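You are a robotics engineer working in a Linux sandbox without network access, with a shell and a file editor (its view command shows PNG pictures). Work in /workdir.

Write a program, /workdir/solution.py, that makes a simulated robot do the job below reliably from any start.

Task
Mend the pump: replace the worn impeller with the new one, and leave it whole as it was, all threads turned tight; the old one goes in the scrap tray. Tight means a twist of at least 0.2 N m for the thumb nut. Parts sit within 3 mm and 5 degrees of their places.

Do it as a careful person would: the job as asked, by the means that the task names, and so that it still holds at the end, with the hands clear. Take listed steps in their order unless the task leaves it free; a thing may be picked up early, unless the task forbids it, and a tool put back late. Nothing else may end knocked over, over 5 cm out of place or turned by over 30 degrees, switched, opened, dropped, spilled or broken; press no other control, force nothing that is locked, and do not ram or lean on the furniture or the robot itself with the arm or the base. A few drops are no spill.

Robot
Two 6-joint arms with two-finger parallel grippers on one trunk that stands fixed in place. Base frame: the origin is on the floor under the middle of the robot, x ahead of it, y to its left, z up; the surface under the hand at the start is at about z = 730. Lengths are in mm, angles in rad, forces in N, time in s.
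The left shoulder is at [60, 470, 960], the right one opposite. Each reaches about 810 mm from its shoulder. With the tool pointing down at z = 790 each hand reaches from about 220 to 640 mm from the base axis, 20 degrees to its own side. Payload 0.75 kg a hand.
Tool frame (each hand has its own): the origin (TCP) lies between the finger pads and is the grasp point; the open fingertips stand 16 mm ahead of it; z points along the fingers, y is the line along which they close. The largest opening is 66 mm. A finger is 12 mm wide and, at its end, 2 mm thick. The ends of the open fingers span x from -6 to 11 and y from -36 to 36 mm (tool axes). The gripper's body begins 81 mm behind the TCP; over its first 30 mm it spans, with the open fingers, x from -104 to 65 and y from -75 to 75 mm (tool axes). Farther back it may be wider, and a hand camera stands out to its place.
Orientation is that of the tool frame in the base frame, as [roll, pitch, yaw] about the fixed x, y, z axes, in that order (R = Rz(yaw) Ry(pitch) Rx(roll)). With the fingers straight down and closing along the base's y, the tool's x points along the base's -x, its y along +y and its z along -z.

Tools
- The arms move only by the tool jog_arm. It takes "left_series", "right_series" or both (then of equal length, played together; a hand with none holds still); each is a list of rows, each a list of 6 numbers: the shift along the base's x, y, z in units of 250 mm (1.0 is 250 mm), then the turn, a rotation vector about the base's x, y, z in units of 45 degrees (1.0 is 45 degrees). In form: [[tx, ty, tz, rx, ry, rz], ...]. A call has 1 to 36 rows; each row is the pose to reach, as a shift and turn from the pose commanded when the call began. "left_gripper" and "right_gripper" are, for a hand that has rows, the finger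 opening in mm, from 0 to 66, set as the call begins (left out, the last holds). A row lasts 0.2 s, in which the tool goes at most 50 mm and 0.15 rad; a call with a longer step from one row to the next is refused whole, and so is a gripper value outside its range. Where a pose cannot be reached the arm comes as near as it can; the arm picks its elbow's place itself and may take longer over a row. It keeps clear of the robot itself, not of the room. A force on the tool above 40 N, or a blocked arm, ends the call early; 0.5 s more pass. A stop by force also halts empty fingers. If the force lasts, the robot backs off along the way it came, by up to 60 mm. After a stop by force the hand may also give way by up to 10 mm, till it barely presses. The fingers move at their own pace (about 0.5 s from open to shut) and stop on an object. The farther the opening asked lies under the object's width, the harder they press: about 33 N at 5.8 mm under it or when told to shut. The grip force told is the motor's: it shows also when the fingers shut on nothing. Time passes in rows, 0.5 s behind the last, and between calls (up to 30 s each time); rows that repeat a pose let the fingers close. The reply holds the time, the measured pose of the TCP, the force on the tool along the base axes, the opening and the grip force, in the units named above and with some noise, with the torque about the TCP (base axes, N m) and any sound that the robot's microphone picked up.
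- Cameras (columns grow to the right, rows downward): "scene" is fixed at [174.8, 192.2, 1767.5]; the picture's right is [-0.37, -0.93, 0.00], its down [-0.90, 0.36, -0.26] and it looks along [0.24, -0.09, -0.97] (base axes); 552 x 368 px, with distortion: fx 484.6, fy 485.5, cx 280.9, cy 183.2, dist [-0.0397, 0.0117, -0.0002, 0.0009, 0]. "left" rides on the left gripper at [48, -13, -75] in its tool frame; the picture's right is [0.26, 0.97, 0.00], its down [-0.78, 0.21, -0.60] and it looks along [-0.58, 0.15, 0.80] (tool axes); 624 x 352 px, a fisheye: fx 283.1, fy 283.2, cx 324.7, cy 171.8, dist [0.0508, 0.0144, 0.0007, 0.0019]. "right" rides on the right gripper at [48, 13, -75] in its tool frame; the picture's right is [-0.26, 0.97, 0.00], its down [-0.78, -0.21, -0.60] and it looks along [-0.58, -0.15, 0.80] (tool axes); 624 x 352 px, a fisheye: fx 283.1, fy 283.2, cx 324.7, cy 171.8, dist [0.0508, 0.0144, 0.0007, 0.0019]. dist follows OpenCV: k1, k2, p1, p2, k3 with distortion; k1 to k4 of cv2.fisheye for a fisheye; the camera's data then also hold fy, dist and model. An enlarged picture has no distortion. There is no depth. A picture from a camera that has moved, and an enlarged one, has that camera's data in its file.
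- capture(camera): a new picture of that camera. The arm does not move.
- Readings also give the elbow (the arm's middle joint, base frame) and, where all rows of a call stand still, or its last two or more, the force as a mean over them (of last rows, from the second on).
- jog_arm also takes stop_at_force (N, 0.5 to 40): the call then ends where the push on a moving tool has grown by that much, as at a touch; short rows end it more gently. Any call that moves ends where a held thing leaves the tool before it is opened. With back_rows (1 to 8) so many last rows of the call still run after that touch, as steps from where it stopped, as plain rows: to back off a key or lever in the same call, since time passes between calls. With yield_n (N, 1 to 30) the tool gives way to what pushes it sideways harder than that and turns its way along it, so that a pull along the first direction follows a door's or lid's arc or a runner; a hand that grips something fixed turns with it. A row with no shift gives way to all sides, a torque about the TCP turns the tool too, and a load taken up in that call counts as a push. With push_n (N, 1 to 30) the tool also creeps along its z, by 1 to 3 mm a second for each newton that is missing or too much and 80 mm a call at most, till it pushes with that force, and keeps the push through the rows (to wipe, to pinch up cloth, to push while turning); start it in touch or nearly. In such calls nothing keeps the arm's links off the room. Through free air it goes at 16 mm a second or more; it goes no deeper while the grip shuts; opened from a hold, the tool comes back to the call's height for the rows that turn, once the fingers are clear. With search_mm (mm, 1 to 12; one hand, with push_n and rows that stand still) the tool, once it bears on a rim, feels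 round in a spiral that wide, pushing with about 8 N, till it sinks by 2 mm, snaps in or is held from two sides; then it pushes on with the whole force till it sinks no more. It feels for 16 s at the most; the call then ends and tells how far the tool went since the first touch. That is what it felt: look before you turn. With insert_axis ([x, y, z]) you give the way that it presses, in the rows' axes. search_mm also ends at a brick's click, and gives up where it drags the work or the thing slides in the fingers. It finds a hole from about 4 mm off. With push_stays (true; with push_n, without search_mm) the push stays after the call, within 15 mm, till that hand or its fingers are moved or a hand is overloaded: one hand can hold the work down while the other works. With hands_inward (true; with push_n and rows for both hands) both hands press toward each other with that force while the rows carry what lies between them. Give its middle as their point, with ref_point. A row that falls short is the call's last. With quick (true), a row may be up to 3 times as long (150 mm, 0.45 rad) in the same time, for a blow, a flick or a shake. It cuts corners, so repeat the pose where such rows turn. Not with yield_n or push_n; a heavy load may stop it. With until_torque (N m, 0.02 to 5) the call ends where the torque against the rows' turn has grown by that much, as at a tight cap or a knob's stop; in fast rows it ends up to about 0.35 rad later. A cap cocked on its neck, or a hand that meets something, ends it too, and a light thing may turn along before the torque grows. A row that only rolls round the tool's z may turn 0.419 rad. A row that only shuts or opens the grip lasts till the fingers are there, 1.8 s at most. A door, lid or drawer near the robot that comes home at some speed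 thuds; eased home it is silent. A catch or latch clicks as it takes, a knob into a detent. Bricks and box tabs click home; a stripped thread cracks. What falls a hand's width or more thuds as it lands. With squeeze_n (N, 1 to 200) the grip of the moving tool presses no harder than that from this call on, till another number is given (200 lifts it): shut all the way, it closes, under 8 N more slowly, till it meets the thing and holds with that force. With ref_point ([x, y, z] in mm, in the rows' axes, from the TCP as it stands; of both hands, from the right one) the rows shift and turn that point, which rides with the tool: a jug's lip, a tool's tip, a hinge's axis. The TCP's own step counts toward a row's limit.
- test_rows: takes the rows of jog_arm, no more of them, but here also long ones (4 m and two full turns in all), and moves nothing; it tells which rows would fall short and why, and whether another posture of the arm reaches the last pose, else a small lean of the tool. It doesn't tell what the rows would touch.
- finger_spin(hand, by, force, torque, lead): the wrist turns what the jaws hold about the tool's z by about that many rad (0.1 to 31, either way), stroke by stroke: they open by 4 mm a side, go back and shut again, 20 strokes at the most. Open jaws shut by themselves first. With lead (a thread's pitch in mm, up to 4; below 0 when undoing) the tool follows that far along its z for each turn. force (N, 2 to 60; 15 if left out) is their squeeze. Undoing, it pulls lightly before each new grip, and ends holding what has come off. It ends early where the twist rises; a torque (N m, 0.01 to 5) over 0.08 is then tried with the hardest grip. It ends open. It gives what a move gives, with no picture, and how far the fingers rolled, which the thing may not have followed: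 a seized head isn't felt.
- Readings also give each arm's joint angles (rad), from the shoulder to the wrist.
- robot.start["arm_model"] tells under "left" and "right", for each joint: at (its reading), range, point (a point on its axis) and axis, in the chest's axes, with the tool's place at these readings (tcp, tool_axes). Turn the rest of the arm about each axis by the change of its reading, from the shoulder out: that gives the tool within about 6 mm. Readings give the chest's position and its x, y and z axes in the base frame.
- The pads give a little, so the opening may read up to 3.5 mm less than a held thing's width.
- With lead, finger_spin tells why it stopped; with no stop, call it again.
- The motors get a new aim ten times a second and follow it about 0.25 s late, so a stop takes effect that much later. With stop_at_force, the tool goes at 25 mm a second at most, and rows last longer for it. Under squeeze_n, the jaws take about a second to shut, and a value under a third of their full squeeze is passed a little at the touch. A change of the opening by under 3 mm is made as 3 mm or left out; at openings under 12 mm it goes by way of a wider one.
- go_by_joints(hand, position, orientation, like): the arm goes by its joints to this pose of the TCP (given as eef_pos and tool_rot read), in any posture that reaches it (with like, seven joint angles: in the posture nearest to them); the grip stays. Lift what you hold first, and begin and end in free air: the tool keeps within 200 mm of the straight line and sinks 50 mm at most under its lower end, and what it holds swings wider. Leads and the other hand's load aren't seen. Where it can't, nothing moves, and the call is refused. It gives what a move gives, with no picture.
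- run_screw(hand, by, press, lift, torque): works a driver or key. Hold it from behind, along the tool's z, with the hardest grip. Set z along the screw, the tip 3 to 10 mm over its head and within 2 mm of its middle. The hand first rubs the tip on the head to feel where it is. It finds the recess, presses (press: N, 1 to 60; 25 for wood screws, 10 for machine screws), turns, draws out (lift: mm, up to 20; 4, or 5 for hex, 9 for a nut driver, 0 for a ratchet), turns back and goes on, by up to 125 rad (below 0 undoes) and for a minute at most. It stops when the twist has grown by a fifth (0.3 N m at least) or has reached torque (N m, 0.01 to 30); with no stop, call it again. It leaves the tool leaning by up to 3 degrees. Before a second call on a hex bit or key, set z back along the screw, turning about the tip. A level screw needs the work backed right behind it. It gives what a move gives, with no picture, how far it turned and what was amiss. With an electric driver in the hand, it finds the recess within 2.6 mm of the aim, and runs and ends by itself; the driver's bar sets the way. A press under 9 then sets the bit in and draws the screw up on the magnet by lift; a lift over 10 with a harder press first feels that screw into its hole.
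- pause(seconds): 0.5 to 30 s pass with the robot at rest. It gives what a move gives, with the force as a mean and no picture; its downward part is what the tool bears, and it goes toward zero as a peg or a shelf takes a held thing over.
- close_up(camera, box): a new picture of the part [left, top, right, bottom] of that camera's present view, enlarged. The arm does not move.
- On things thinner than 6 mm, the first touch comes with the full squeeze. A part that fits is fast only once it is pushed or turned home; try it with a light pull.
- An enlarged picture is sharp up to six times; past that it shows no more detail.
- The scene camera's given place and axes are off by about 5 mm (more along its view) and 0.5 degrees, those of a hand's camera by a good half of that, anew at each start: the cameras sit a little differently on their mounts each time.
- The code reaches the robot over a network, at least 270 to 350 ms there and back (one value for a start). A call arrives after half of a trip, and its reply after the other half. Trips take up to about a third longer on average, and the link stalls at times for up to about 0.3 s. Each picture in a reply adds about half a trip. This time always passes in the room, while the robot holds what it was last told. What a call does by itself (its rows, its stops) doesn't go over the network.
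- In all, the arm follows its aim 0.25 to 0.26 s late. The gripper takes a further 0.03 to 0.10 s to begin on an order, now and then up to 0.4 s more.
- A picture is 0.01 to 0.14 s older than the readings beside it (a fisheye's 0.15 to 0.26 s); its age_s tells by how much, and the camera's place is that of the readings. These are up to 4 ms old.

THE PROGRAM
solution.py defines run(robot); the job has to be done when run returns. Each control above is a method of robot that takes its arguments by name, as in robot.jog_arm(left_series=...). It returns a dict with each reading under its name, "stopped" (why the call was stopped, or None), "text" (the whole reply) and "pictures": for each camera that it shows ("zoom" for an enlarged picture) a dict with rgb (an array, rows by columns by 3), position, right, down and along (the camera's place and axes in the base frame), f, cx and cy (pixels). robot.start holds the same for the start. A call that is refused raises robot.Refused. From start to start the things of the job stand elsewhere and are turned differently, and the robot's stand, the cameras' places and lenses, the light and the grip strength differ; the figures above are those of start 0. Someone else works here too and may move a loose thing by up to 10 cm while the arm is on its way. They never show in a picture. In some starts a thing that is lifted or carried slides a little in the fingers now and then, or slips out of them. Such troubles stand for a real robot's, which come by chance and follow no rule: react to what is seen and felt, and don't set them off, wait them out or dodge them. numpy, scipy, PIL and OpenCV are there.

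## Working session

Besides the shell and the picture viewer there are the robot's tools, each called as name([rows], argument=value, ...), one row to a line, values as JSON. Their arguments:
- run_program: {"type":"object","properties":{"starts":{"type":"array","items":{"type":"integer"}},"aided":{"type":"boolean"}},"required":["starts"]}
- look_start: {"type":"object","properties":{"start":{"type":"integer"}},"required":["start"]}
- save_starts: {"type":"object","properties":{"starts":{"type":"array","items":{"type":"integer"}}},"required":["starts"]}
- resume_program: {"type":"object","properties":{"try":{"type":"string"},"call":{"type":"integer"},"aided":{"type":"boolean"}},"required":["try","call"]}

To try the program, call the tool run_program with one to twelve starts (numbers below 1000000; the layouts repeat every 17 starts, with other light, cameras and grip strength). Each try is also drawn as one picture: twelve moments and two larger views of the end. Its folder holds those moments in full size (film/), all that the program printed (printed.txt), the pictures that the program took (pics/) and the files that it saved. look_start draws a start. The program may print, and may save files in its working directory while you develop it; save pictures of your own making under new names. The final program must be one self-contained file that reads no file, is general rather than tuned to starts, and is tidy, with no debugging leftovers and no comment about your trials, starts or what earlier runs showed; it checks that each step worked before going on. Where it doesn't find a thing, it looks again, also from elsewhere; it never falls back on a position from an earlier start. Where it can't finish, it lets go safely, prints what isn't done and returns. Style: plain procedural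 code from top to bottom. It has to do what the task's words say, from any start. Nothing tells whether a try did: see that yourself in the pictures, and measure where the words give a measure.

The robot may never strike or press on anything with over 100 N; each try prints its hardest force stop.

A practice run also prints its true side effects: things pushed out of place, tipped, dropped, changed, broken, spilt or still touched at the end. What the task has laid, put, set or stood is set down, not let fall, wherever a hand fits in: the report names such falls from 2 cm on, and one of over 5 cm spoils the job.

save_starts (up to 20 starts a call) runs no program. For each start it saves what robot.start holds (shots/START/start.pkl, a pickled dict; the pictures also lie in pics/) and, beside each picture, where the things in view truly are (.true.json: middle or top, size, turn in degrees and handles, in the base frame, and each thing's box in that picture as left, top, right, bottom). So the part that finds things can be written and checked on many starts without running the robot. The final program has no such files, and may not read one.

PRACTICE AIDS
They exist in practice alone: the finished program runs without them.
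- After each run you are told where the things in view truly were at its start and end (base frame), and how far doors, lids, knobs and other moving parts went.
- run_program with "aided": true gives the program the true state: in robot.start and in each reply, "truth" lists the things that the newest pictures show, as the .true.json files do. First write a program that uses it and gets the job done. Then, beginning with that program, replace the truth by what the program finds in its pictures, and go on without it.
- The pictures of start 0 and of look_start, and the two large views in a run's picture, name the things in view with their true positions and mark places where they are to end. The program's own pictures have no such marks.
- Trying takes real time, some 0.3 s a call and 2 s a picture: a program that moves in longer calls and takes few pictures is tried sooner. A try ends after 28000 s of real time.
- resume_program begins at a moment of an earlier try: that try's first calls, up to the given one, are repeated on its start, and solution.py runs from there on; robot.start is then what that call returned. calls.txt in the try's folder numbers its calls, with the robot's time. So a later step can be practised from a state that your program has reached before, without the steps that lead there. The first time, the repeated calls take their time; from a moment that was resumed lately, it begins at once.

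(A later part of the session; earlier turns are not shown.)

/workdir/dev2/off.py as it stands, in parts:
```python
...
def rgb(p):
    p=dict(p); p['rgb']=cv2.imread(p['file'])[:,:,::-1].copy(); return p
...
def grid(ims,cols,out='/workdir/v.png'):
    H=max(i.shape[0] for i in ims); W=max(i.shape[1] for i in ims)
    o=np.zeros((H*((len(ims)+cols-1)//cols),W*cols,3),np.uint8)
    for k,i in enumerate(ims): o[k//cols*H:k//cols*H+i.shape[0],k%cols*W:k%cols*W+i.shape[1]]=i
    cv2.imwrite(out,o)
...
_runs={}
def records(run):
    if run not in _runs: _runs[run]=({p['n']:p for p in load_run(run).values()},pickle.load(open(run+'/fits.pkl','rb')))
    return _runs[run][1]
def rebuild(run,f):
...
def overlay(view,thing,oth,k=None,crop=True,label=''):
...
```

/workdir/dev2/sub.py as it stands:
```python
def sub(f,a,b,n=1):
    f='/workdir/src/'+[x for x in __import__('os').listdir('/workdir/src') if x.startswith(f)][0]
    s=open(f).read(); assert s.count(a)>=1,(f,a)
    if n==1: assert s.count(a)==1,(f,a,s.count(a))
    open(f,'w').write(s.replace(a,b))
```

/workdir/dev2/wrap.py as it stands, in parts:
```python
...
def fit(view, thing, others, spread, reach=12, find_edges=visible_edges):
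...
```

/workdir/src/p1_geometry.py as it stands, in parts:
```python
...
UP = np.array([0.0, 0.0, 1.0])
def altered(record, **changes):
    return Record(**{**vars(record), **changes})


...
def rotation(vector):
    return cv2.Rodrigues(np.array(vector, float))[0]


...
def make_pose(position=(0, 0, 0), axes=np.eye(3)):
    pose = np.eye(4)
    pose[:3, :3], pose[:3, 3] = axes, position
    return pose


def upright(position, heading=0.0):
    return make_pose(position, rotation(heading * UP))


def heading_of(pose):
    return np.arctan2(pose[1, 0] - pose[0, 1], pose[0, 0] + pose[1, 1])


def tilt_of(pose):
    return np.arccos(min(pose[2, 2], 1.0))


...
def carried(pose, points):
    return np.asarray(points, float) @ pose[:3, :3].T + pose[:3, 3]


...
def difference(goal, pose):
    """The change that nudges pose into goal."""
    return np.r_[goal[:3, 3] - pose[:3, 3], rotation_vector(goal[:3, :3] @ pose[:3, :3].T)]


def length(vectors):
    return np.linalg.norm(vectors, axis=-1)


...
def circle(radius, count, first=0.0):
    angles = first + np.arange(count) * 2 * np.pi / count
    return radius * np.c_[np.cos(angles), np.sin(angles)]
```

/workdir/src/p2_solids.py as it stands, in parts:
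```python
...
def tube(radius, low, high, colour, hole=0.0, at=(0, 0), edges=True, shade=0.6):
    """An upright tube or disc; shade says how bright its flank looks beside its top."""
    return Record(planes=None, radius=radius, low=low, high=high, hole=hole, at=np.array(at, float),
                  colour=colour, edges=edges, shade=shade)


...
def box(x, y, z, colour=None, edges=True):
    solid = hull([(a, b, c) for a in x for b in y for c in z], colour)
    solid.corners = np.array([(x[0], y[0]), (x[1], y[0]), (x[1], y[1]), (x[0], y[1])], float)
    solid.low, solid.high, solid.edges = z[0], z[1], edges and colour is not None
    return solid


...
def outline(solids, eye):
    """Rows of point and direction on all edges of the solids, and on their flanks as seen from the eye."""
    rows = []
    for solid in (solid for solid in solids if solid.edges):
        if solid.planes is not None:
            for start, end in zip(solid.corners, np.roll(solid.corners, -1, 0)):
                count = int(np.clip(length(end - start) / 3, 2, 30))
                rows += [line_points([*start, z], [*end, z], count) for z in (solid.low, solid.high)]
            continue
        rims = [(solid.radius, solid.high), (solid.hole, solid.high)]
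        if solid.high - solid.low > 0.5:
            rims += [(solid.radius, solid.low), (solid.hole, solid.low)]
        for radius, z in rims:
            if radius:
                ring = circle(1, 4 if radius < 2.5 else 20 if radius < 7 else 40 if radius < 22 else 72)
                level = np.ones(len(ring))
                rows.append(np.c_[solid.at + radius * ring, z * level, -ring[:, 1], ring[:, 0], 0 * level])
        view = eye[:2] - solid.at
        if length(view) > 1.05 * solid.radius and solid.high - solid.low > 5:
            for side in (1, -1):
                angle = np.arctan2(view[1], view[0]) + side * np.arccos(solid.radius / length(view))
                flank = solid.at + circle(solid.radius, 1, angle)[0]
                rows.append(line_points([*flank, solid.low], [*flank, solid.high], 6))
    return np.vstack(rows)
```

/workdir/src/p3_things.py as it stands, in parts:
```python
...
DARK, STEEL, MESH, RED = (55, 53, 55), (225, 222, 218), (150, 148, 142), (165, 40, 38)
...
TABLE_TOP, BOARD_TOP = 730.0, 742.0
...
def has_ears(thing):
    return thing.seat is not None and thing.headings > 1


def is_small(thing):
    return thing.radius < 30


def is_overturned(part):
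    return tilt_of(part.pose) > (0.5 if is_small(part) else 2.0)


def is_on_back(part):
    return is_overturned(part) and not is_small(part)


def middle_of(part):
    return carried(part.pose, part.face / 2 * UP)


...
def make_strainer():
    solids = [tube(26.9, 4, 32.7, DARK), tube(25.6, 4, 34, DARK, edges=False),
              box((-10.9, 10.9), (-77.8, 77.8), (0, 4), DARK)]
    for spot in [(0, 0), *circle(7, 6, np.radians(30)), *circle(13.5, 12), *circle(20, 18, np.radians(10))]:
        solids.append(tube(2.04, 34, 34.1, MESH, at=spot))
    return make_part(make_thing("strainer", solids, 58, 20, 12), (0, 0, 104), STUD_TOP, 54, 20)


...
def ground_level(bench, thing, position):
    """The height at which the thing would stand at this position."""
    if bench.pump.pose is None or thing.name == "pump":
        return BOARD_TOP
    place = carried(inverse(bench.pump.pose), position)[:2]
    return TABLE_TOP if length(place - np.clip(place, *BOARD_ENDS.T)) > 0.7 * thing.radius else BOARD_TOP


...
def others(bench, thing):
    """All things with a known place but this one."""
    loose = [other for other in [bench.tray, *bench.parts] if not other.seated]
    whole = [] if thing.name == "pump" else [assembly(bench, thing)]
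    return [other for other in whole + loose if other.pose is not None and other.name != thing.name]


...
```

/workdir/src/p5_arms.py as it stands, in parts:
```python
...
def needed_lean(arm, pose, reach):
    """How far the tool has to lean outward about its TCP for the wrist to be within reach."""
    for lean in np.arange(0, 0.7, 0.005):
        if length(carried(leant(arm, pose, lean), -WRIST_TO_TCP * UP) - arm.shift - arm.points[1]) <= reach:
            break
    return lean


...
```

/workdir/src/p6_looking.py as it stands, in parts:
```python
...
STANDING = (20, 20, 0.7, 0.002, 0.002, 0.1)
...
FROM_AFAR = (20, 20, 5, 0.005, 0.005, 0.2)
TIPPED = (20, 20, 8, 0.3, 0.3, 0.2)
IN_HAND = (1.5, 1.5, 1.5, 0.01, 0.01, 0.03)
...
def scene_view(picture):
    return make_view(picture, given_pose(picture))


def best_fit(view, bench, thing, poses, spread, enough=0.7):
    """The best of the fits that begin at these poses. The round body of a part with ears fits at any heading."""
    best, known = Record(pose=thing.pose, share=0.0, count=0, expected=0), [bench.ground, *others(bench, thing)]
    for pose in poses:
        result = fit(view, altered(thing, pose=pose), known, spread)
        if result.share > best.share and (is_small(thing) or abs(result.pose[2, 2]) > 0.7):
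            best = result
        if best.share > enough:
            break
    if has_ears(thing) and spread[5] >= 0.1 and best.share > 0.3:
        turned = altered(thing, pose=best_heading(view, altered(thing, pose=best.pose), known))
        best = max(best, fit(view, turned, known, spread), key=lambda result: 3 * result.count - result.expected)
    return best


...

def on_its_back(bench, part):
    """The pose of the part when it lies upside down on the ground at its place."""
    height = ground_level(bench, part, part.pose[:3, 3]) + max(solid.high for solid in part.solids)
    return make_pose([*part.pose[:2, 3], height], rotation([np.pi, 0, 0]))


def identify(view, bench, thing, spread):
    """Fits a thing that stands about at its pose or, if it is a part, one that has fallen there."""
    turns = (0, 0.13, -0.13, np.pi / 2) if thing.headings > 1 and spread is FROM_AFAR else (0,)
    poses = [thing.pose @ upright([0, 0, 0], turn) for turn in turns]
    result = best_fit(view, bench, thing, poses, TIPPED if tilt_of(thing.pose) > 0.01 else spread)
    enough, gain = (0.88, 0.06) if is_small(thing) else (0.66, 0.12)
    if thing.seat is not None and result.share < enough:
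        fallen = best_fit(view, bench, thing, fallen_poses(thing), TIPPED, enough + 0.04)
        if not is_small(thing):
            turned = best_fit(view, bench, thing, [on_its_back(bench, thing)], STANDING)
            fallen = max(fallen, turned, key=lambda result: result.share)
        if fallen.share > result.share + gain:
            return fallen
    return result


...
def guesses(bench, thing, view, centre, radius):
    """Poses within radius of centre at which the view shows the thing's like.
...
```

View /workdir/v.png

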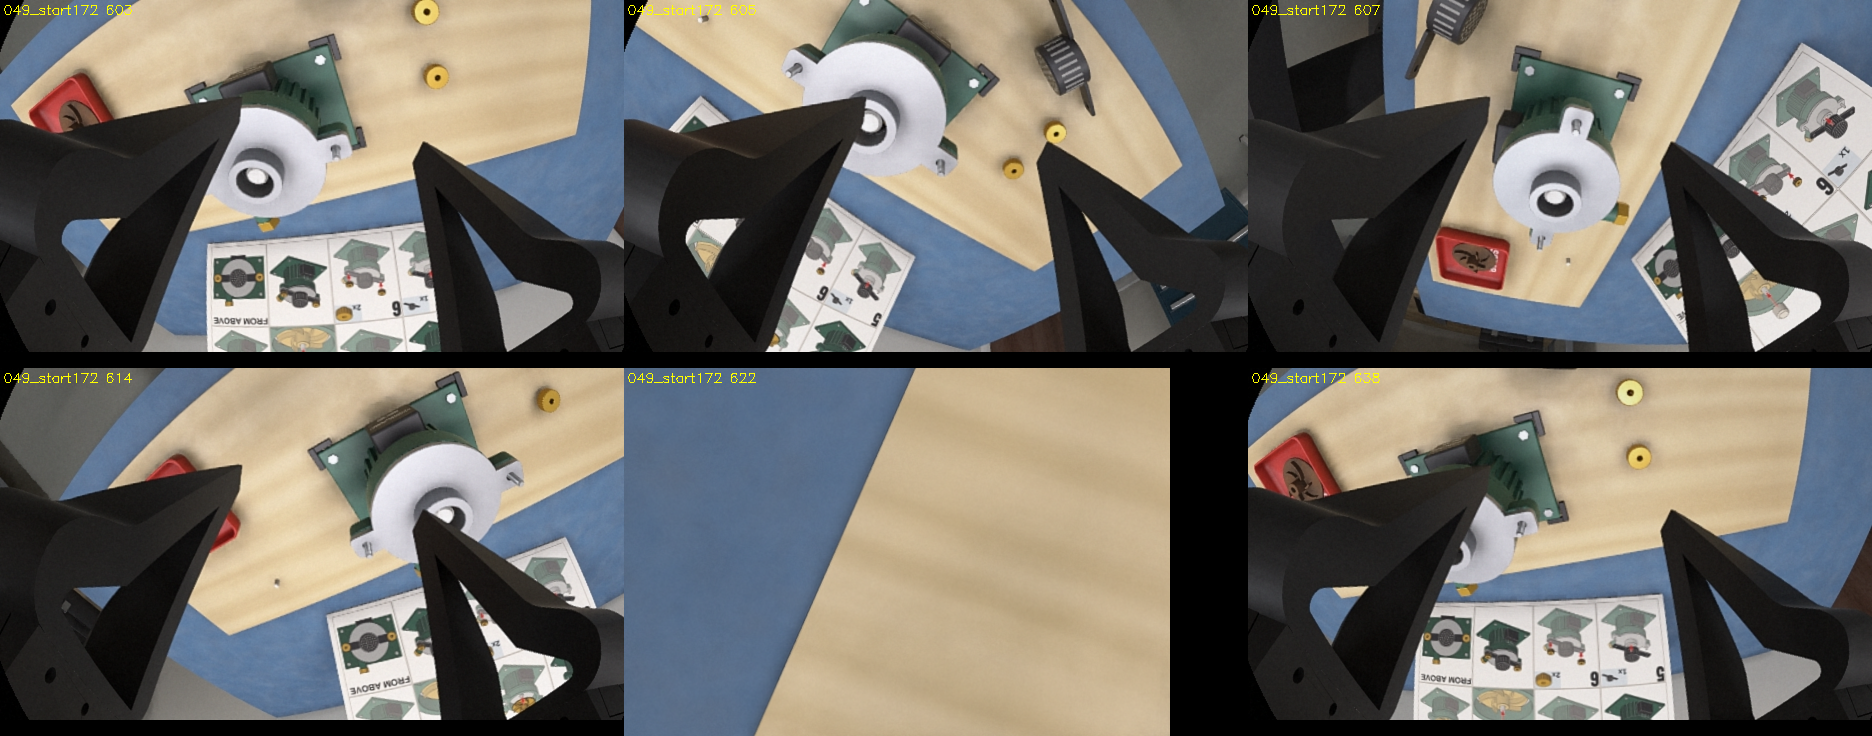

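```bash
cd /workdir; cat > /tmp/e.py <<'E'
exec(open('/workdir/dev2/sub.py').read())
sub('p3', '''    return tilt_of(part.pose) > (0.5 if is_small(part) else 2.0)


def is_on_back(part):
    return is_overturned(part) and not is_small(part)


def middle_of(part):
    return carried(part.pose, part.face / 2 * UP)
''', '''    return tilt_of(part.pose) > (0.5 if is_small(part) else 1.0)


def is_on_back(part):
    return tilt_of(part.pose) > 2.0 and not is_small(part)


def middle_of(part):
    return carried(part.pose, part.face / 2 * UP)
''')
sub('p3', '''"strainer", solids, 58, 20, 12)''', '''"strainer", solids, 58, 20, 12)''')
sub('p6', '''        if result.share > best.share and (is_small(thing) or abs(result.pose[2, 2]) > 0.7):
''', '''        if result.share > best.share and (is_small(thing) or spread is LYING or abs(result.pose[2, 2]) > 0.7):
''')
sub('p6', '''TIPPED = (''', '''LYING = (20, 20, 0.7, 0.05, 0.05, 0.2)
TIPPED = (''')
sub('p6', '''    if has_ears(thing) and spread[5] >= 0.1 and best.share > 0.3:''', '''    if has_ears(thing) and spread[5] >= 0.1 and best.share > 0.3 and abs(best.pose[2, 2]) > 0.7:''')
sub('p6', '''def on_its_back(bench, part):
    """The pose of the part when it lies upside down on the ground at its place."""
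    height = ground_level(bench, part, part.pose[:3, 3]) + max(solid.high for solid in part.solids)
    return make_pose([*part.pose[:2, 3], height], rotation([np.pi, 0, 0]))
''', '''def lying_poses(bench, part):
    """How a large part may lie on the ground at its place: on its back or, if its body is a drum, on its side."""
    body, top = part.solids[0], max(solid.high for solid in part.solids)
    place = upright([*middle_of(part)[:2], ground_level(bench, part, part.pose[:3, 3])], heading_of(part.pose))
    poses = [place @ make_pose(top * UP, rotation([0, np.pi, 0]))]
    if body.high > body.radius:
        poses += [place @ make_pose([-side * top / 2, 0, body.radius], rotation([0, side * np.pi / 2, 0]))
                  for side in (1, -1)]
    return poses
''')
sub('p6', '''            turned = best_fit(view, bench, thing, [on_its_back(bench, thing)], STANDING)
            fallen = max(fallen, turned, key=lambda result: result.share)
''', '''            lying = best_fit(view, bench, thing, lying_poses(bench, thing), LYING)
            fallen = max(fallen, lying, key=lambda result: result.share)
''')
E
python3 /tmp/e.py
cat > dev2/t_side.py <<'E'
exec(open('/workdir/dev2/off.py').read())
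run='runs/049_start172'; F=records(run); ims=[]
for n in (605,607,616,618,621,627,640,642,644):
    f=[f for f in F if f['n']==n]
    if not f:
        f=[f for f in F if f['n']>n][0]; v,b,t=rebuild(run,f); v=scene_view(rgb(_runs[run][0][n])); c,r=np.array([430,50,BOARD_TOP]),420
    else:
        v,b,t=rebuild(run,f[0]); c,r=np.array([440,215,BOARD_TOP]),150
    t=b.strainer; t.seated=False
    for k,p in enumerate(guesses(b,t,v,c,r)):
        tr=altered(t,pose=p); res=identify(v,b,tr,FROM_AFAR)
        L=[fit(v,altered(t,pose=q),[b.ground,*others(b,t)],LYING).share for q in lying_poses(b,tr)]
        print(n,k,p[:3,3],'h %.0f'%np.degrees(heading_of(p)),'-> %.2f n%d tilt %.2f'%(res.share,res.count,tilt_of(res.pose)),res.pose[:3,3],np.array(L))
        if res.share>0.45: ims.append(overlay(v,altered(t,pose=res.pose),[b.ground,*others(b,t)],label='%d %d %.2f'%(n,k,res.share)))
grid(ims[:12],4)
E
time python3 dev2/t_side.py
```

```text
605 0 [411.   256.43 742.  ] h 135 -> 0.22 n62 tilt 0.00 [405.55 252.66 741.26] [0.21 0.23 0.17]
605 1 [402.71 252.29 742.  ] h 165 -> 0.58 n149 tilt 1.69 [387.01 255.45 768.88] [0.2  0.38 0.58]
605 2 [406.86 252.29 742.  ] h 0 -> 0.46 n125 tilt 1.65 [395.91 261.91 768.9 ] [0.19 0.46 0.22]
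605 3 [402.71 252.29 742.  ] h 165 -> 0.58 n149 tilt 1.69 [387.01 255.45 768.88] [0.2  0.38 0.58]
605 4 [406.86 252.29 742.  ] h 0 -> 0.46 n125 tilt 1.65 [395.91 261.91 768.9 ] [0.19 0.46 0.22]
605 5 [411.   252.29 742.  ] h 135 -> 0.20 n55 tilt 0.00 [404.54 253.39 741.43] [0.18 0.16 0.21]
607 0 [278.57 199.02 730.  ] h 150 -> 0.12 n26 tilt 0.00 [277.68 199.05 729.68] [0.22 0.18 0.15]
607 1 [278.57 203.33 730.  ] h 135 -> 0.29 n28 tilt 3.14 [276.44 216.71 764.1 ] [0.29 0.12 0.09]
607 2 [278.57 203.33 730.  ] h 75 -> 0.09 n22 tilt 0.00 [279.3  208.41 729.7 ] [0.16 0.15 0.14]
607 3 [274.26 199.02 730.  ] h 150 -> 0.11 n26 tilt 0.00 [278.06 198.95 730.01] [0.22 0.21 0.12]
607 4 [278.57 211.96 730.  ] h 15 -> 0.11 n27 tilt 0.00 [278.3  224.   729.35] [0.2  0.11 0.17]
607 5 [278.57 203.33 730.  ] h 0 -> 0.26 n27 tilt 3.13 [276.65 220.72 764.09] [0.26 0.11 0.25]
616 0 [328.13 144.56 742.  ] h 15 -> 0.21 n18 tilt 3.11 [326.81 135.37 776.09] [0.21 0.11 0.07]
616 1 [319.84 144.56 742.  ] h 30 -> 0.21 n20 tilt 3.10 [326.84 134.83 776.09] [0.21 0.08 0.03]
616 2 [415.14 256.43 742.  ] h 135 -> 0.27 n70 tilt 0.00 [414.07 250.47 740.53] [0.27 0.32 0.19]
616 3 [411.   252.29 742.  ] h 135 -> 0.26 n67 tilt 0.00 [414.33 250.61 741.57] [0.23 0.31 0.21]
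616 4 [411.   256.43 742.  ] h 150 -> 0.63 n147 tilt 1.63 [392.62 261.16 768.91] [0.22 0.43 0.63]
616 5 [411.   252.29 742.  ] h 0 -> 0.39 n33 tilt 1.57 [419.81 233.04 768.87] [0.24 0.24 0.39]
618 0 [277.18 121.27 730.  ] h 105 -> 0.44 n56 tilt 1.57 [283.38 127.49 756.89] [0.1  0.38 0.44]
618 1 [272.87 112.65 730.  ] h 90 -> 0.36 n32 tilt 1.57 [283.2  127.54 756.89] [0.23 0.29 0.36]
618 2 [251.31 121.27 730.  ] h 60 -> 0.08 n17 tilt 0.00 [231.3  112.03 730.05] [0.07 0.1  0.1 ]
618 3 [272.87 121.27 730.  ] h 105 -> 0.47 n59 tilt 1.57 [283.32 127.49 756.89] [0.09 0.39 0.47]
618 4 [272.87 112.65 730.  ] h 90 -> 0.36 n32 tilt 1.57 [283.2  127.54 756.89] [0.23 0.29 0.36]
618 5 [246.99 121.27 730.  ] h 60 -> 0.09 n23 tilt 0.00 [228.3  122.98 730.24] [0.05 0.04 0.1 ]
621 0 [322.29 370.35 742.  ] h 15 -> 0.61 n179 tilt 1.63 [331.94 370.8  768.9 ] [0.29 0.16 0.61]
621 1 [684.06 -45.29 742.  ] h 0 -> 0.30 n75 tilt 0.00 [716.78 -69.85 743.16] [0.3  0.25 0.2 ]
621 2 [326.43 362.06 742.  ] h 165 -> 0.35 n62 tilt 3.10 [324.01 328.02 776.09] [0.34 0.2  0.2 ]
621 3 [-25.71 496.33 730.  ] h 90 -> 0.40 n61 tilt 0.51 [-32.61 503.72 730.91] [0.3  0.23 0.23]
621 4 [-67.6  483.76 730.  ] h 150 -> 0.47 n68 tilt 0.71 [-79.78 484.7  731.47] [0.26 0.36 0.28]
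621 5 [273.14 214.25 730.  ] h 165 -> 0.37 n47 tilt 1.56 [265.37 205.17 756.9 ] [0.19 0.35 0.37]
627 0 [684.06 -45.29 742.  ] h 0 -> 0.35 n87 tilt 0.00 [716.56 -71.18 743.04] [0.34 0.24 0.21]
627 1 [322.29 370.35 742.  ] h 15 -> 0.25 n59 tilt 0.00 [324.54 329.83 741.22] [0.28 0.18 0.28]
627 2 [306.66 272.91 730.  ] h 165 -> 0.51 n149 tilt 1.55 [301.41 265.9  756.9 ] [0.24 0.51 0.35]
627 3 [ 12.   596.89 730.  ] h 60 -> 0.40 n53 tilt 1.57 [ 20.9  605.76 756.91] [0.34 0.4  0.22]
627 4 [268.95 205.87 730.  ] h 165 -> 0.29 n37 tilt 1.56 [265.15 203.29 756.9 ] [0.2  0.11 0.29]
627 5 [ -4.76 609.46 730.  ] h 45 -> 0.47 n121 tilt 1.62 [ -1.83 599.68 756.89] [0.26 0.28 0.47]
640 0 [411.   248.14 742.  ] h 165 -> 0.48 n91 tilt 1.58 [391.03 252.87 768.87] [0.25 0.33 0.48]
640 1 [415.14 248.14 742.  ] h 0 -> 0.31 n91 tilt 0.00 [411.06 248.49 743.29] [0.29 0.29 0.18]
640 2 [419.29 248.14 742.  ] h 150 -> 0.28 n83 tilt 0.00 [413.57 247.   742.55] [0.29 0.33 0.37]
640 3 [411. 244. 742.] h 165 -> 0.48 n90 tilt 1.58 [391.07 252.73 768.86] [0.27 0.31 0.48]
640 4 [423.43 284.07 742.  ] h 150 -> 0.16 n49 tilt 0.00 [423.47 271.86 742.44] [0.21 0.15 0.16]
640 5 [415.14 244.   742.  ] h 0 -> 0.31 n92 tilt 0.00 [405.95 248.3  747.86] [0.29 0.33 0.24]
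642 0 [415.14 252.29 742.  ] h 150 -> 0.23 n49 tilt 0.00 [405.87 248.44 741.34] [0.19 0.23 0.19]
642 1 [419.29 252.29 742.  ] h 135 -> 0.40 n48 tilt 0.65 [409.95 247.25 744.85] [0.21 0.15 0.19]
642 2 [411.   252.29 742.  ] h 165 -> 0.52 n60 tilt 1.59 [391.7  254.21 768.81] [0.32 0.27 0.52]
642 3 [419.29 252.29 742.  ] h 150 -> 0.36 n66 tilt 0.36 [408.39 245.82 744.36] [0.16 0.23 0.16]
642 4 [419.29 252.29 742.  ] h 135 -> 0.40 n48 tilt 0.65 [409.95 247.25 744.85] [0.21 0.15 0.19]
642 5 [419.29 252.29 742.  ] h 120 -> 0.35 n68 tilt 0.00 [406.7  248.59 738.46] [0.21 0.12 0.21]
real	2m20.575s
user	2m20.589s
sys	0m0.100s
```

View /workdir/v.png

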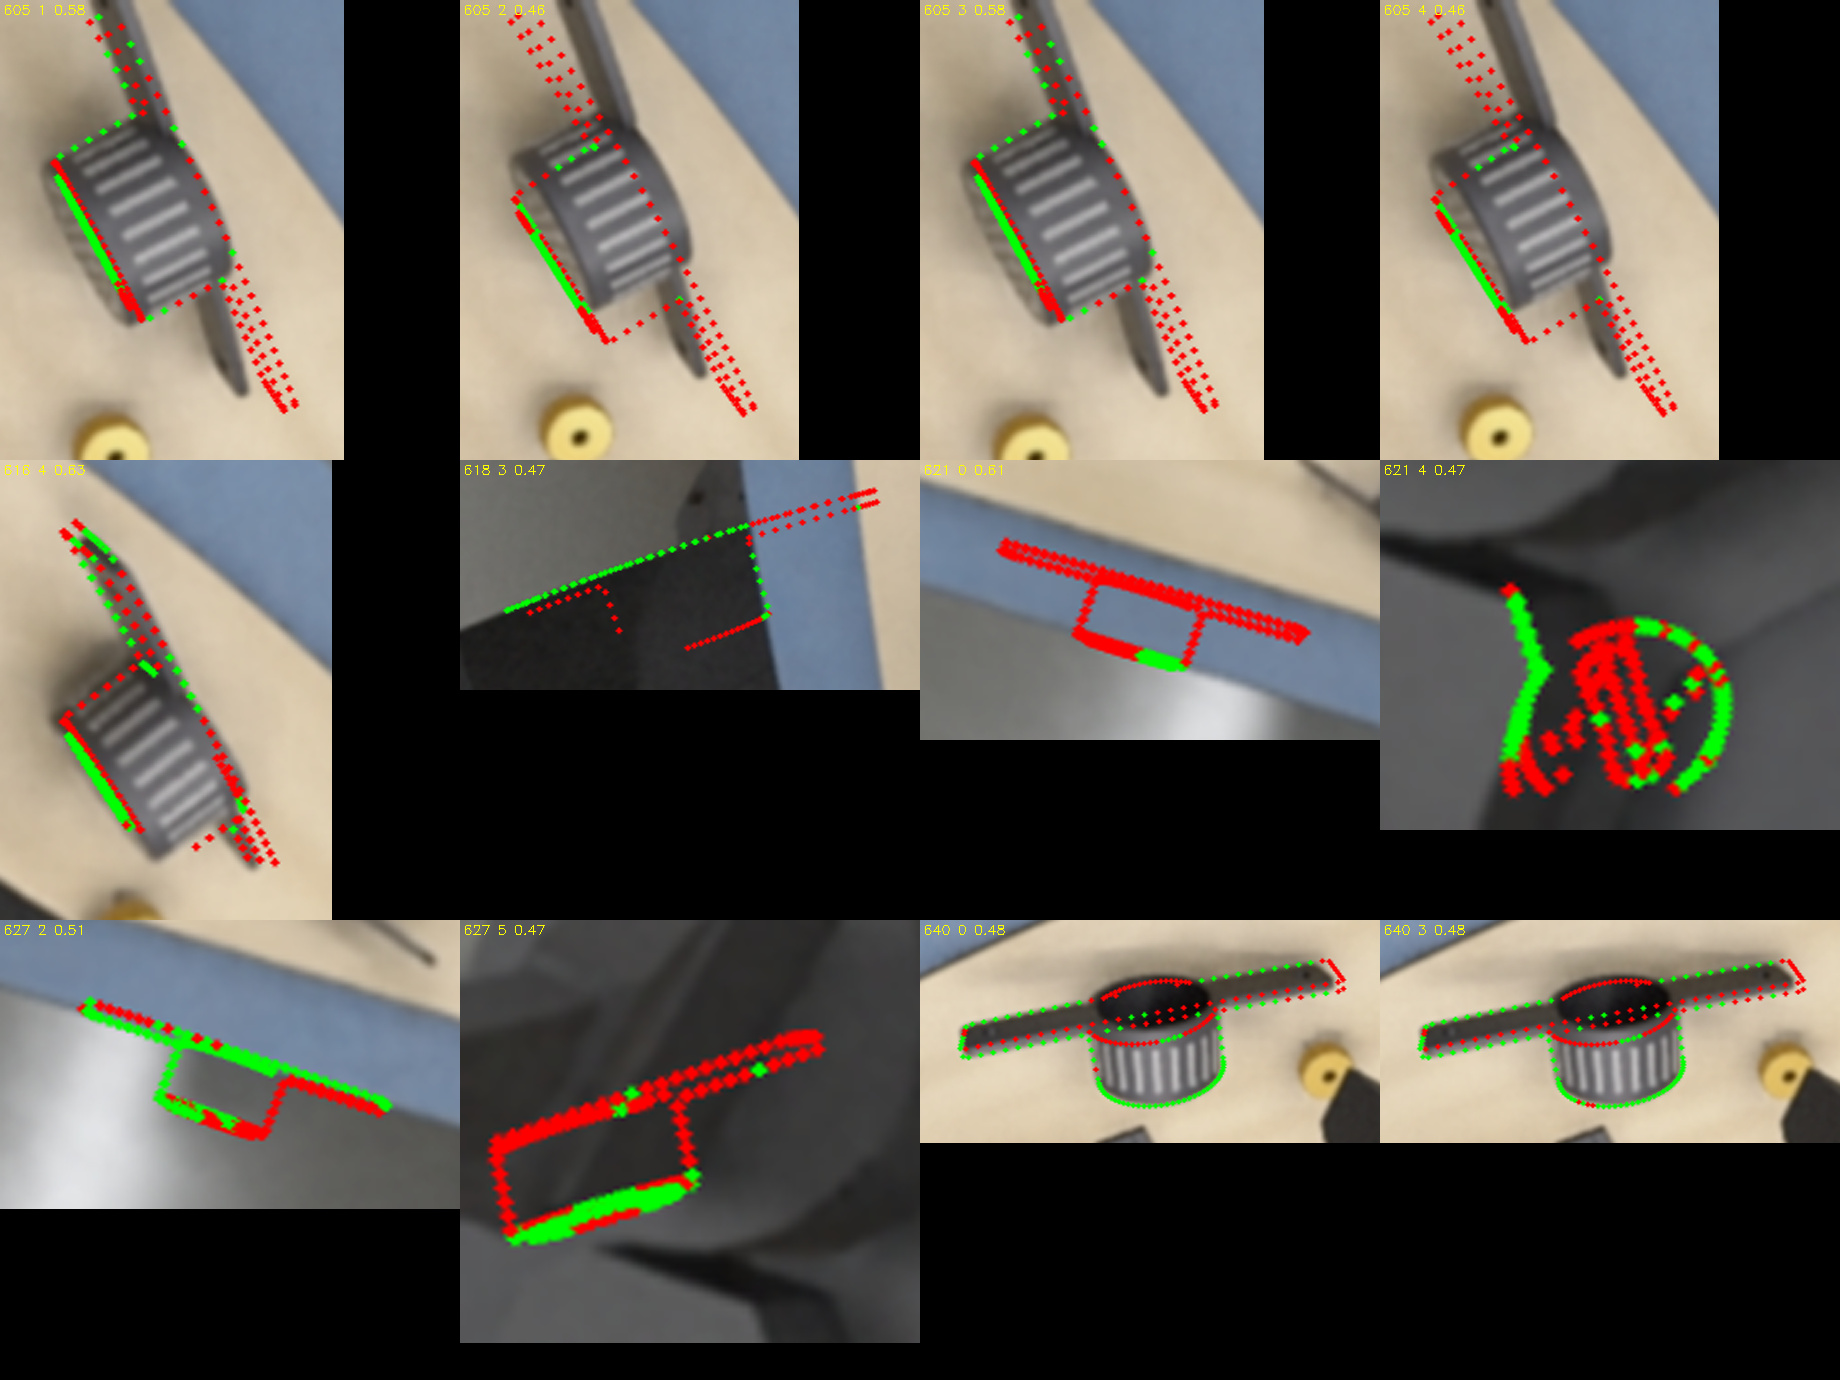

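```bash
cd /workdir; cat > /tmp/e.py <<'E'
exec(open('/workdir/dev2/sub.py').read())
sub('p2', '''        rims = [(solid.radius, solid.high), (solid.hole, solid.high)]
        if solid.high - solid.low > 0.5:
            rims += [(solid.radius, solid.low), (solid.hole, solid.low)]
''', '''        rims = [(solid.radius, solid.high), (solid.hole, solid.high)]
        if solid.high - solid.low > 0.5:
            rims += [(solid.radius, solid.low), (solid.hole, solid.low)]
        elif abs(eye[2] - solid.high) < 0.3 * length(eye):
            continue
''')
E
python3 /tmp/e.py
cat > dev2/t_side2.py <<'E'
exec(open('/workdir/dev2/off.py').read())
from multiprocessing import Pool
def variant(k):
    low,ear,hole={0:(4,0,0),1:(4,26,0),2:(0,26,0),3:(0,26,24),4:(2,26,0)}[k]
    solids=[tube(26.9,low,32.7,DARK),tube(25.6,low,34,DARK,edges=False)]
    solids+=[box((-10.9,10.9),(s*ear,s*77.8),(0,4),DARK) for s in(1,-1)] if ear else [box((-10.9,10.9),(-77.8,77.8),(0,4),DARK)]
    for spot in [(0, 0), *circle(7, 6, np.radians(30)), *circle(13.5, 12), *circle(20, 18, np.radians(10))]:
        solids.append(tube(2.04, 34, 34.1, MESH, at=spot))
    return solids
def job(k):
    run='runs/049_start172'; F=records(run); ims=[]; out=[]
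    for n in (605,607,616,640,642):
        v,b,t=rebuild(run,[f for f in F if f['n']==n][0]); t=b.strainer; t.seated=False; t.solids=variant(k)
        oth=[b.ground,*others(b,t)]; R=[]
        for h in (-0.45,-0.3,-0.15):
          for roll in (0,0.2,-0.2):
            t.pose=upright([408,250,742],h); q=lying_poses(b,t)[1]@upright([0,0,0],roll)
            R.append(fit(v,altered(t,pose=q),oth,(20,20,0.7,0.1,0.1,0.2)))
        r=max(R,key=lambda r:r.share); out.append('%d: %.2f n%d %s z%s y%s  %s'%(n,r.share,r.count,r.pose[:3,3],r.pose[:3,2],r.pose[:3,1],np.array([x.share for x in R])))
        ims.append(overlay(v,altered(t,pose=r.pose),oth,label='%d v%d %.2f'%(n,k,r.share)))
    return out,ims
if __name__=='__main__':
    I=[]
    for k,(o,ims) in zip((0,2),Pool(2).map(job,(0,2))): print(k,*o,sep='\n'); I+=ims
    grid([cv2.resize(i,None,fx=.8,fy=.8) for i in I],5)
E
time python3 dev2/t_side2.py
```

```text
0
605: 0.56 n59 [388.29 255.83 768.88] z[ 0.94 -0.35  0.03] y[ 0.34  0.9  -0.26]  [0.55 0.4  0.56 0.52 0.44 0.52 0.25 0.19 0.25]
607: 0.66 n35 [389.22 256.36 768.9 ] z[ 0.94 -0.34  0.03] y[ 0.34  0.94 -0.01]  [0.65 0.57 0.51 0.66 0.58 0.65 0.5  0.46 0.51]
616: 0.53 n69 [391.53 249.27 768.92] z[ 0.94 -0.33 -0.04] y[ 0.31  0.91 -0.29]  [0.43 0.41 0.53 0.52 0.4  0.52 0.26 0.26 0.35]
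640: 0.62 n115 [391.2  254.52 768.74] z[ 0.95 -0.32  0.02] y[ 0.32  0.92 -0.22]  [0.38 0.36 0.56 0.53 0.37 0.62 0.49 0.45 0.53]
642: 0.63 n72 [392.21 254.58 768.85] z[ 0.94 -0.33 -0.  ] y[ 0.32  0.93 -0.2 ]  [0.41 0.41 0.47 0.56 0.44 0.62 0.52 0.44 0.63]
2
605: 0.72 n97 [390.87 254.18 768.82] z[ 0.95 -0.33 -0.01] y[ 0.32  0.93 -0.2 ]  [0.72 0.49 0.71 0.71 0.35 0.72 0.18 0.25 0.3 ]
607: 0.76 n51 [392.12 255.25 768.89] z[ 0.94 -0.34 -0.01] y[ 0.33  0.93 -0.18]  [0.73 0.62 0.76 0.45 0.42 0.76 0.44 0.39 0.43]
616: 0.66 n101 [392.69 255.65 768.87] z[ 0.94 -0.33 -0.  ] y[ 0.32  0.93 -0.19]  [0.66 0.38 0.65 0.64 0.41 0.65 0.34 0.28 0.41]
640: 0.71 n156 [391.29 254.57 768.73] z[ 0.95 -0.32  0.02] y[ 0.32  0.92 -0.22]  [0.37 0.35 0.71 0.7  0.35 0.71 0.7  0.63 0.38]
642: 0.72 n87 [392.32 254.62 768.85] z[ 0.94 -0.33  0.  ] y[ 0.32  0.93 -0.2 ]  [0.38 0.41 0.37 0.62 0.5  0.72 0.28 0.49 0.49]
real	0m4.613s
user	0m7.818s
sys	0m0.261s
```

View /workdir/v.png

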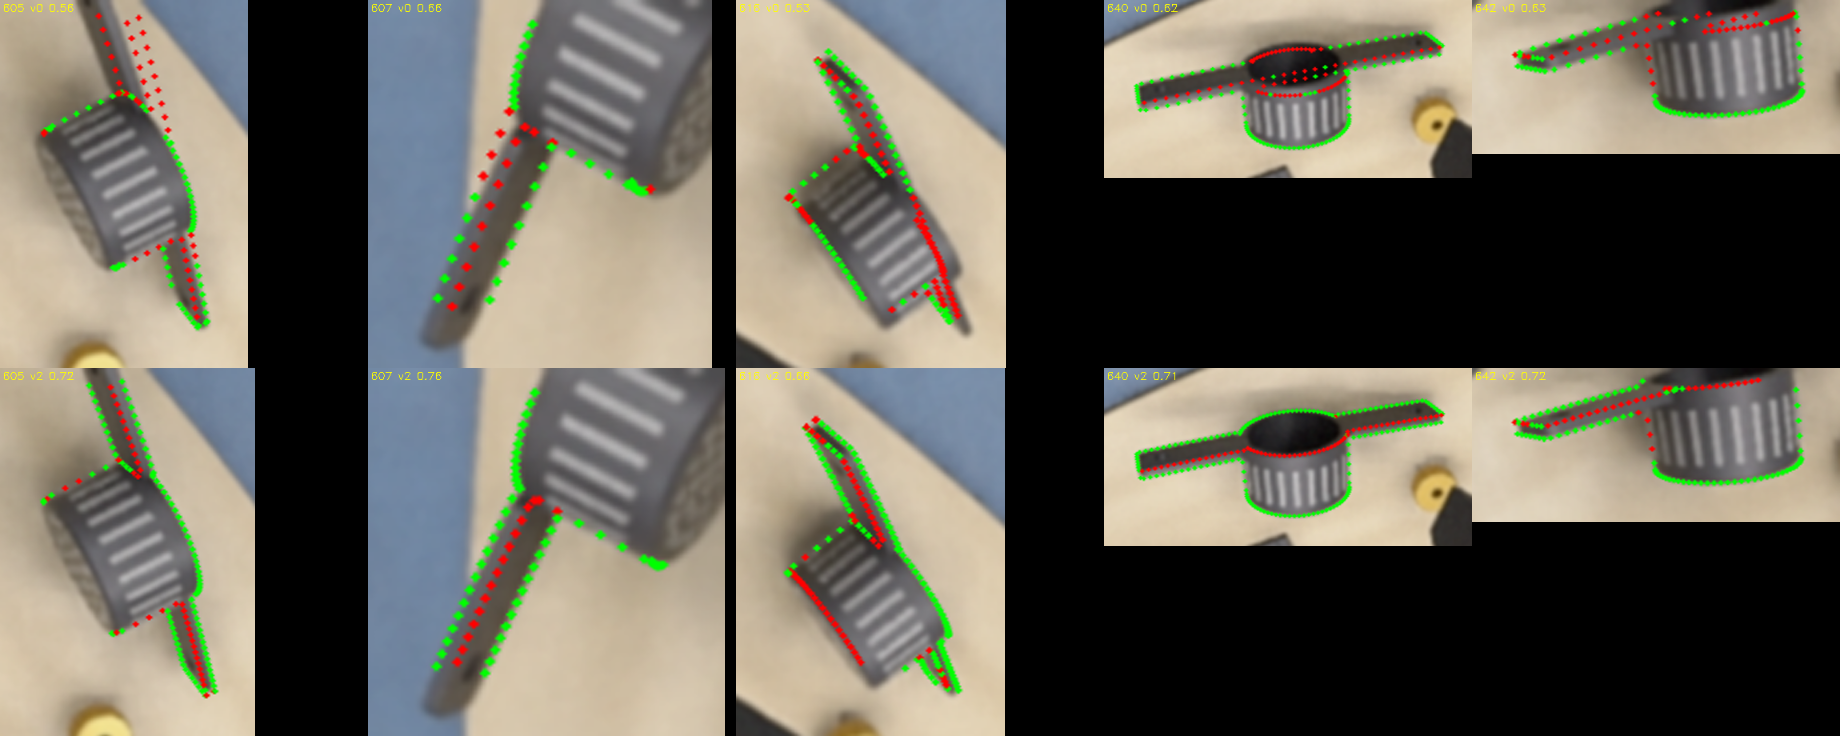

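```bash
cd /workdir; cat > /tmp/e.py <<'E'
exec(open('/workdir/dev2/sub.py').read())
sub('p2', '''        rims = [(solid.radius, solid.high), (solid.hole, solid.high)]
        if solid.high - solid.low > 0.5:
            rims += [(solid.radius, solid.low), (solid.hole, solid.low)]
        elif abs(eye[2] - solid.high) < 0.3 * length(eye):
            continue
''', '''        rims, view = [(solid.radius, solid.high), (solid.hole, solid.high)], eye[:2] - solid.at
        if solid.high - solid.low > 0.5:
            rims += [(solid.radius, solid.low), (solid.hole, solid.low)]
        elif abs(eye[2] - solid.high) < 0.3 * length(view):
            continue
''')
sub('p2', '''        view = eye[:2] - solid.at
        if length''', '''        if length''')
sub('p3', '''    solids = [tube(26.9, 4, 32.7, DARK), tube(25.6, 4, 34, DARK, edges=False),
              box((-10.9, 10.9), (-77.8, 77.8), (0, 4), DARK)]
''', '''    solids = [tube(26.9, 0, 32.7, DARK), tube(25.6, 0, 34, DARK, edges=False)]
    for side in (1, -1):
        solids += [box((-10.9, 10.9), (side * 24, side * 77.8), (0, 4), DARK)]
''')
E
python3 /tmp/e.py
cat > dev2/t_reg.py <<'E'
exec(open('/workdir/dev2/off.py').read())
from multiprocessing import Pool
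def job(run):
    out=[]; seen=set()
    for f in records(run):
        key=(f['n'],f['name'],tuple(f['spread']))
        if key in seen or f['result'].share<0.5: continue
        if not (f['name']=='strainer' or f['name']=='pump' and f['state']['strainer'][1]): continue
        seen.add(key)
        v,b,t=rebuild(run,f)
        r=fit(v,t,[b.ground,*others(b,t)],f['spread'],f['reach'])
        out.append((f['name'],tuple(f['spread']),f['result'].share,r.share,difference(r.pose,f['result'].pose)*[1,1,1,57.3,57.3,57.3],run[5:],f['k'],r.count,f['result'].count))
    return out
if __name__=='__main__':
    R=sum(Pool(2).map(job,sorted(glob.glob('runs/048_*'))),[])
    for key in sorted({x[:2] for x in R}):
        r=[x for x in R if x[:2]==key]; D=np.array([x[4] for x in r])
        print(key,len(r),'old %.2f min %.2f new %.2f min %.2f'%(np.mean([x[2] for x in r]),min(x[2] for x in r),np.mean([x[3] for x in r]),min(x[3] for x in r)),'n',np.mean([x[8] for x in r]).round(),np.mean([x[7] for x in r]).round(),'\n   mean',D.mean(0),'sd',D.std(0),'max',np.abs(D).max(0))
E
time python3 dev2/t_reg.py
```

```text
('pump', (2, 2, 0.7, 0.002, 0.002, 0.02)) 24 old 0.79 min 0.56 new 0.81 min 0.59 n 173.0 186.0 
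   mean [-0.02 -0.   -0.01  0.    0.   -0.01] sd [0.04 0.01 0.03 0.   0.   0.04] max [0.15 0.04 0.12 0.01 0.01 0.18]
('pump', (20, 20, 0.7, 0.002, 0.002, 0.1)) 147 old 0.79 min 0.54 new 0.80 min 0.53 n 277.0 291.0 
   mean [ 0.03 -0.02 -0.04 -0.   -0.   -0.02] sd [0.09 0.12 0.09 0.01 0.01 0.17] max [0.97 1.26 0.65 0.04 0.04 0.94]
('pump', (20, 20, 5, 0.005, 0.005, 0.2)) 12 old 0.81 min 0.75 new 0.83 min 0.79 n 626.0 651.0 
   mean [ 0.07 -0.02 -0.13 -0.    0.    0.  ] sd [0.11 0.16 0.08 0.01 0.   0.01] max [0.39 0.4  0.27 0.01 0.01 0.03]
('pump', (40, 40, 40, 0.2, 0.2, 0.2)) 48 old 0.81 min 0.74 new 0.83 min 0.76 n 463.0 493.0 
   mean [ 0.02 -0.03 -0.06  0.    0.01  0.  ] sd [0.04 0.08 0.06 0.03 0.02 0.02] max [0.12 0.35 0.24 0.11 0.04 0.06]
('strainer', (0.7, 0.7, 4, 0.02, 0.02, 0.02)) 12 old 0.87 min 0.82 new 0.87 min 0.85 n 255.0 277.0 
   mean [ 0.07  0.01 -0.06  0.   -0.07  0.  ] sd [0.03 0.01 0.03 0.01 0.03 0.02] max [0.12 0.02 0.12 0.02 0.13 0.04]
('strainer', (1.5, 1.5, 1.5, 0.01, 0.01, 0.03)) 24 old 0.83 min 0.80 new 0.87 min 0.83 n 216.0 248.0 
   mean [ 0.06  0.02 -0.07  0.01 -0.03 -0.01] sd [0.04 0.03 0.03 0.05 0.05 0.02] max [0.19 0.09 0.14 0.1  0.2  0.1 ]
('strainer', (5, 5, 5, 0.12, 0.12, 0.1)) 24 old 0.83 min 0.80 new 0.87 min 0.84 n 217.0 249.0 
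   mean [ 0.06  0.03 -0.06  0.04 -0.03 -0.  ] sd [0.04 0.08 0.04 0.14 0.05 0.04] max [0.2  0.19 0.17 0.28 0.24 0.09]
('strainer', (20, 20, 0.7, 0.002, 0.002, 0.1)) 24 old 0.87 min 0.84 new 0.86 min 0.82 n 259.0 284.0 
   mean [ 0.03  0.01 -0.04  0.   -0.01  0.01] sd [0.02 0.   0.03 0.   0.01 0.02] max [0.06 0.02 0.1  0.01 0.02 0.03]
real	0m37.792s
user	1m13.500s
sys	0m0.486s
```

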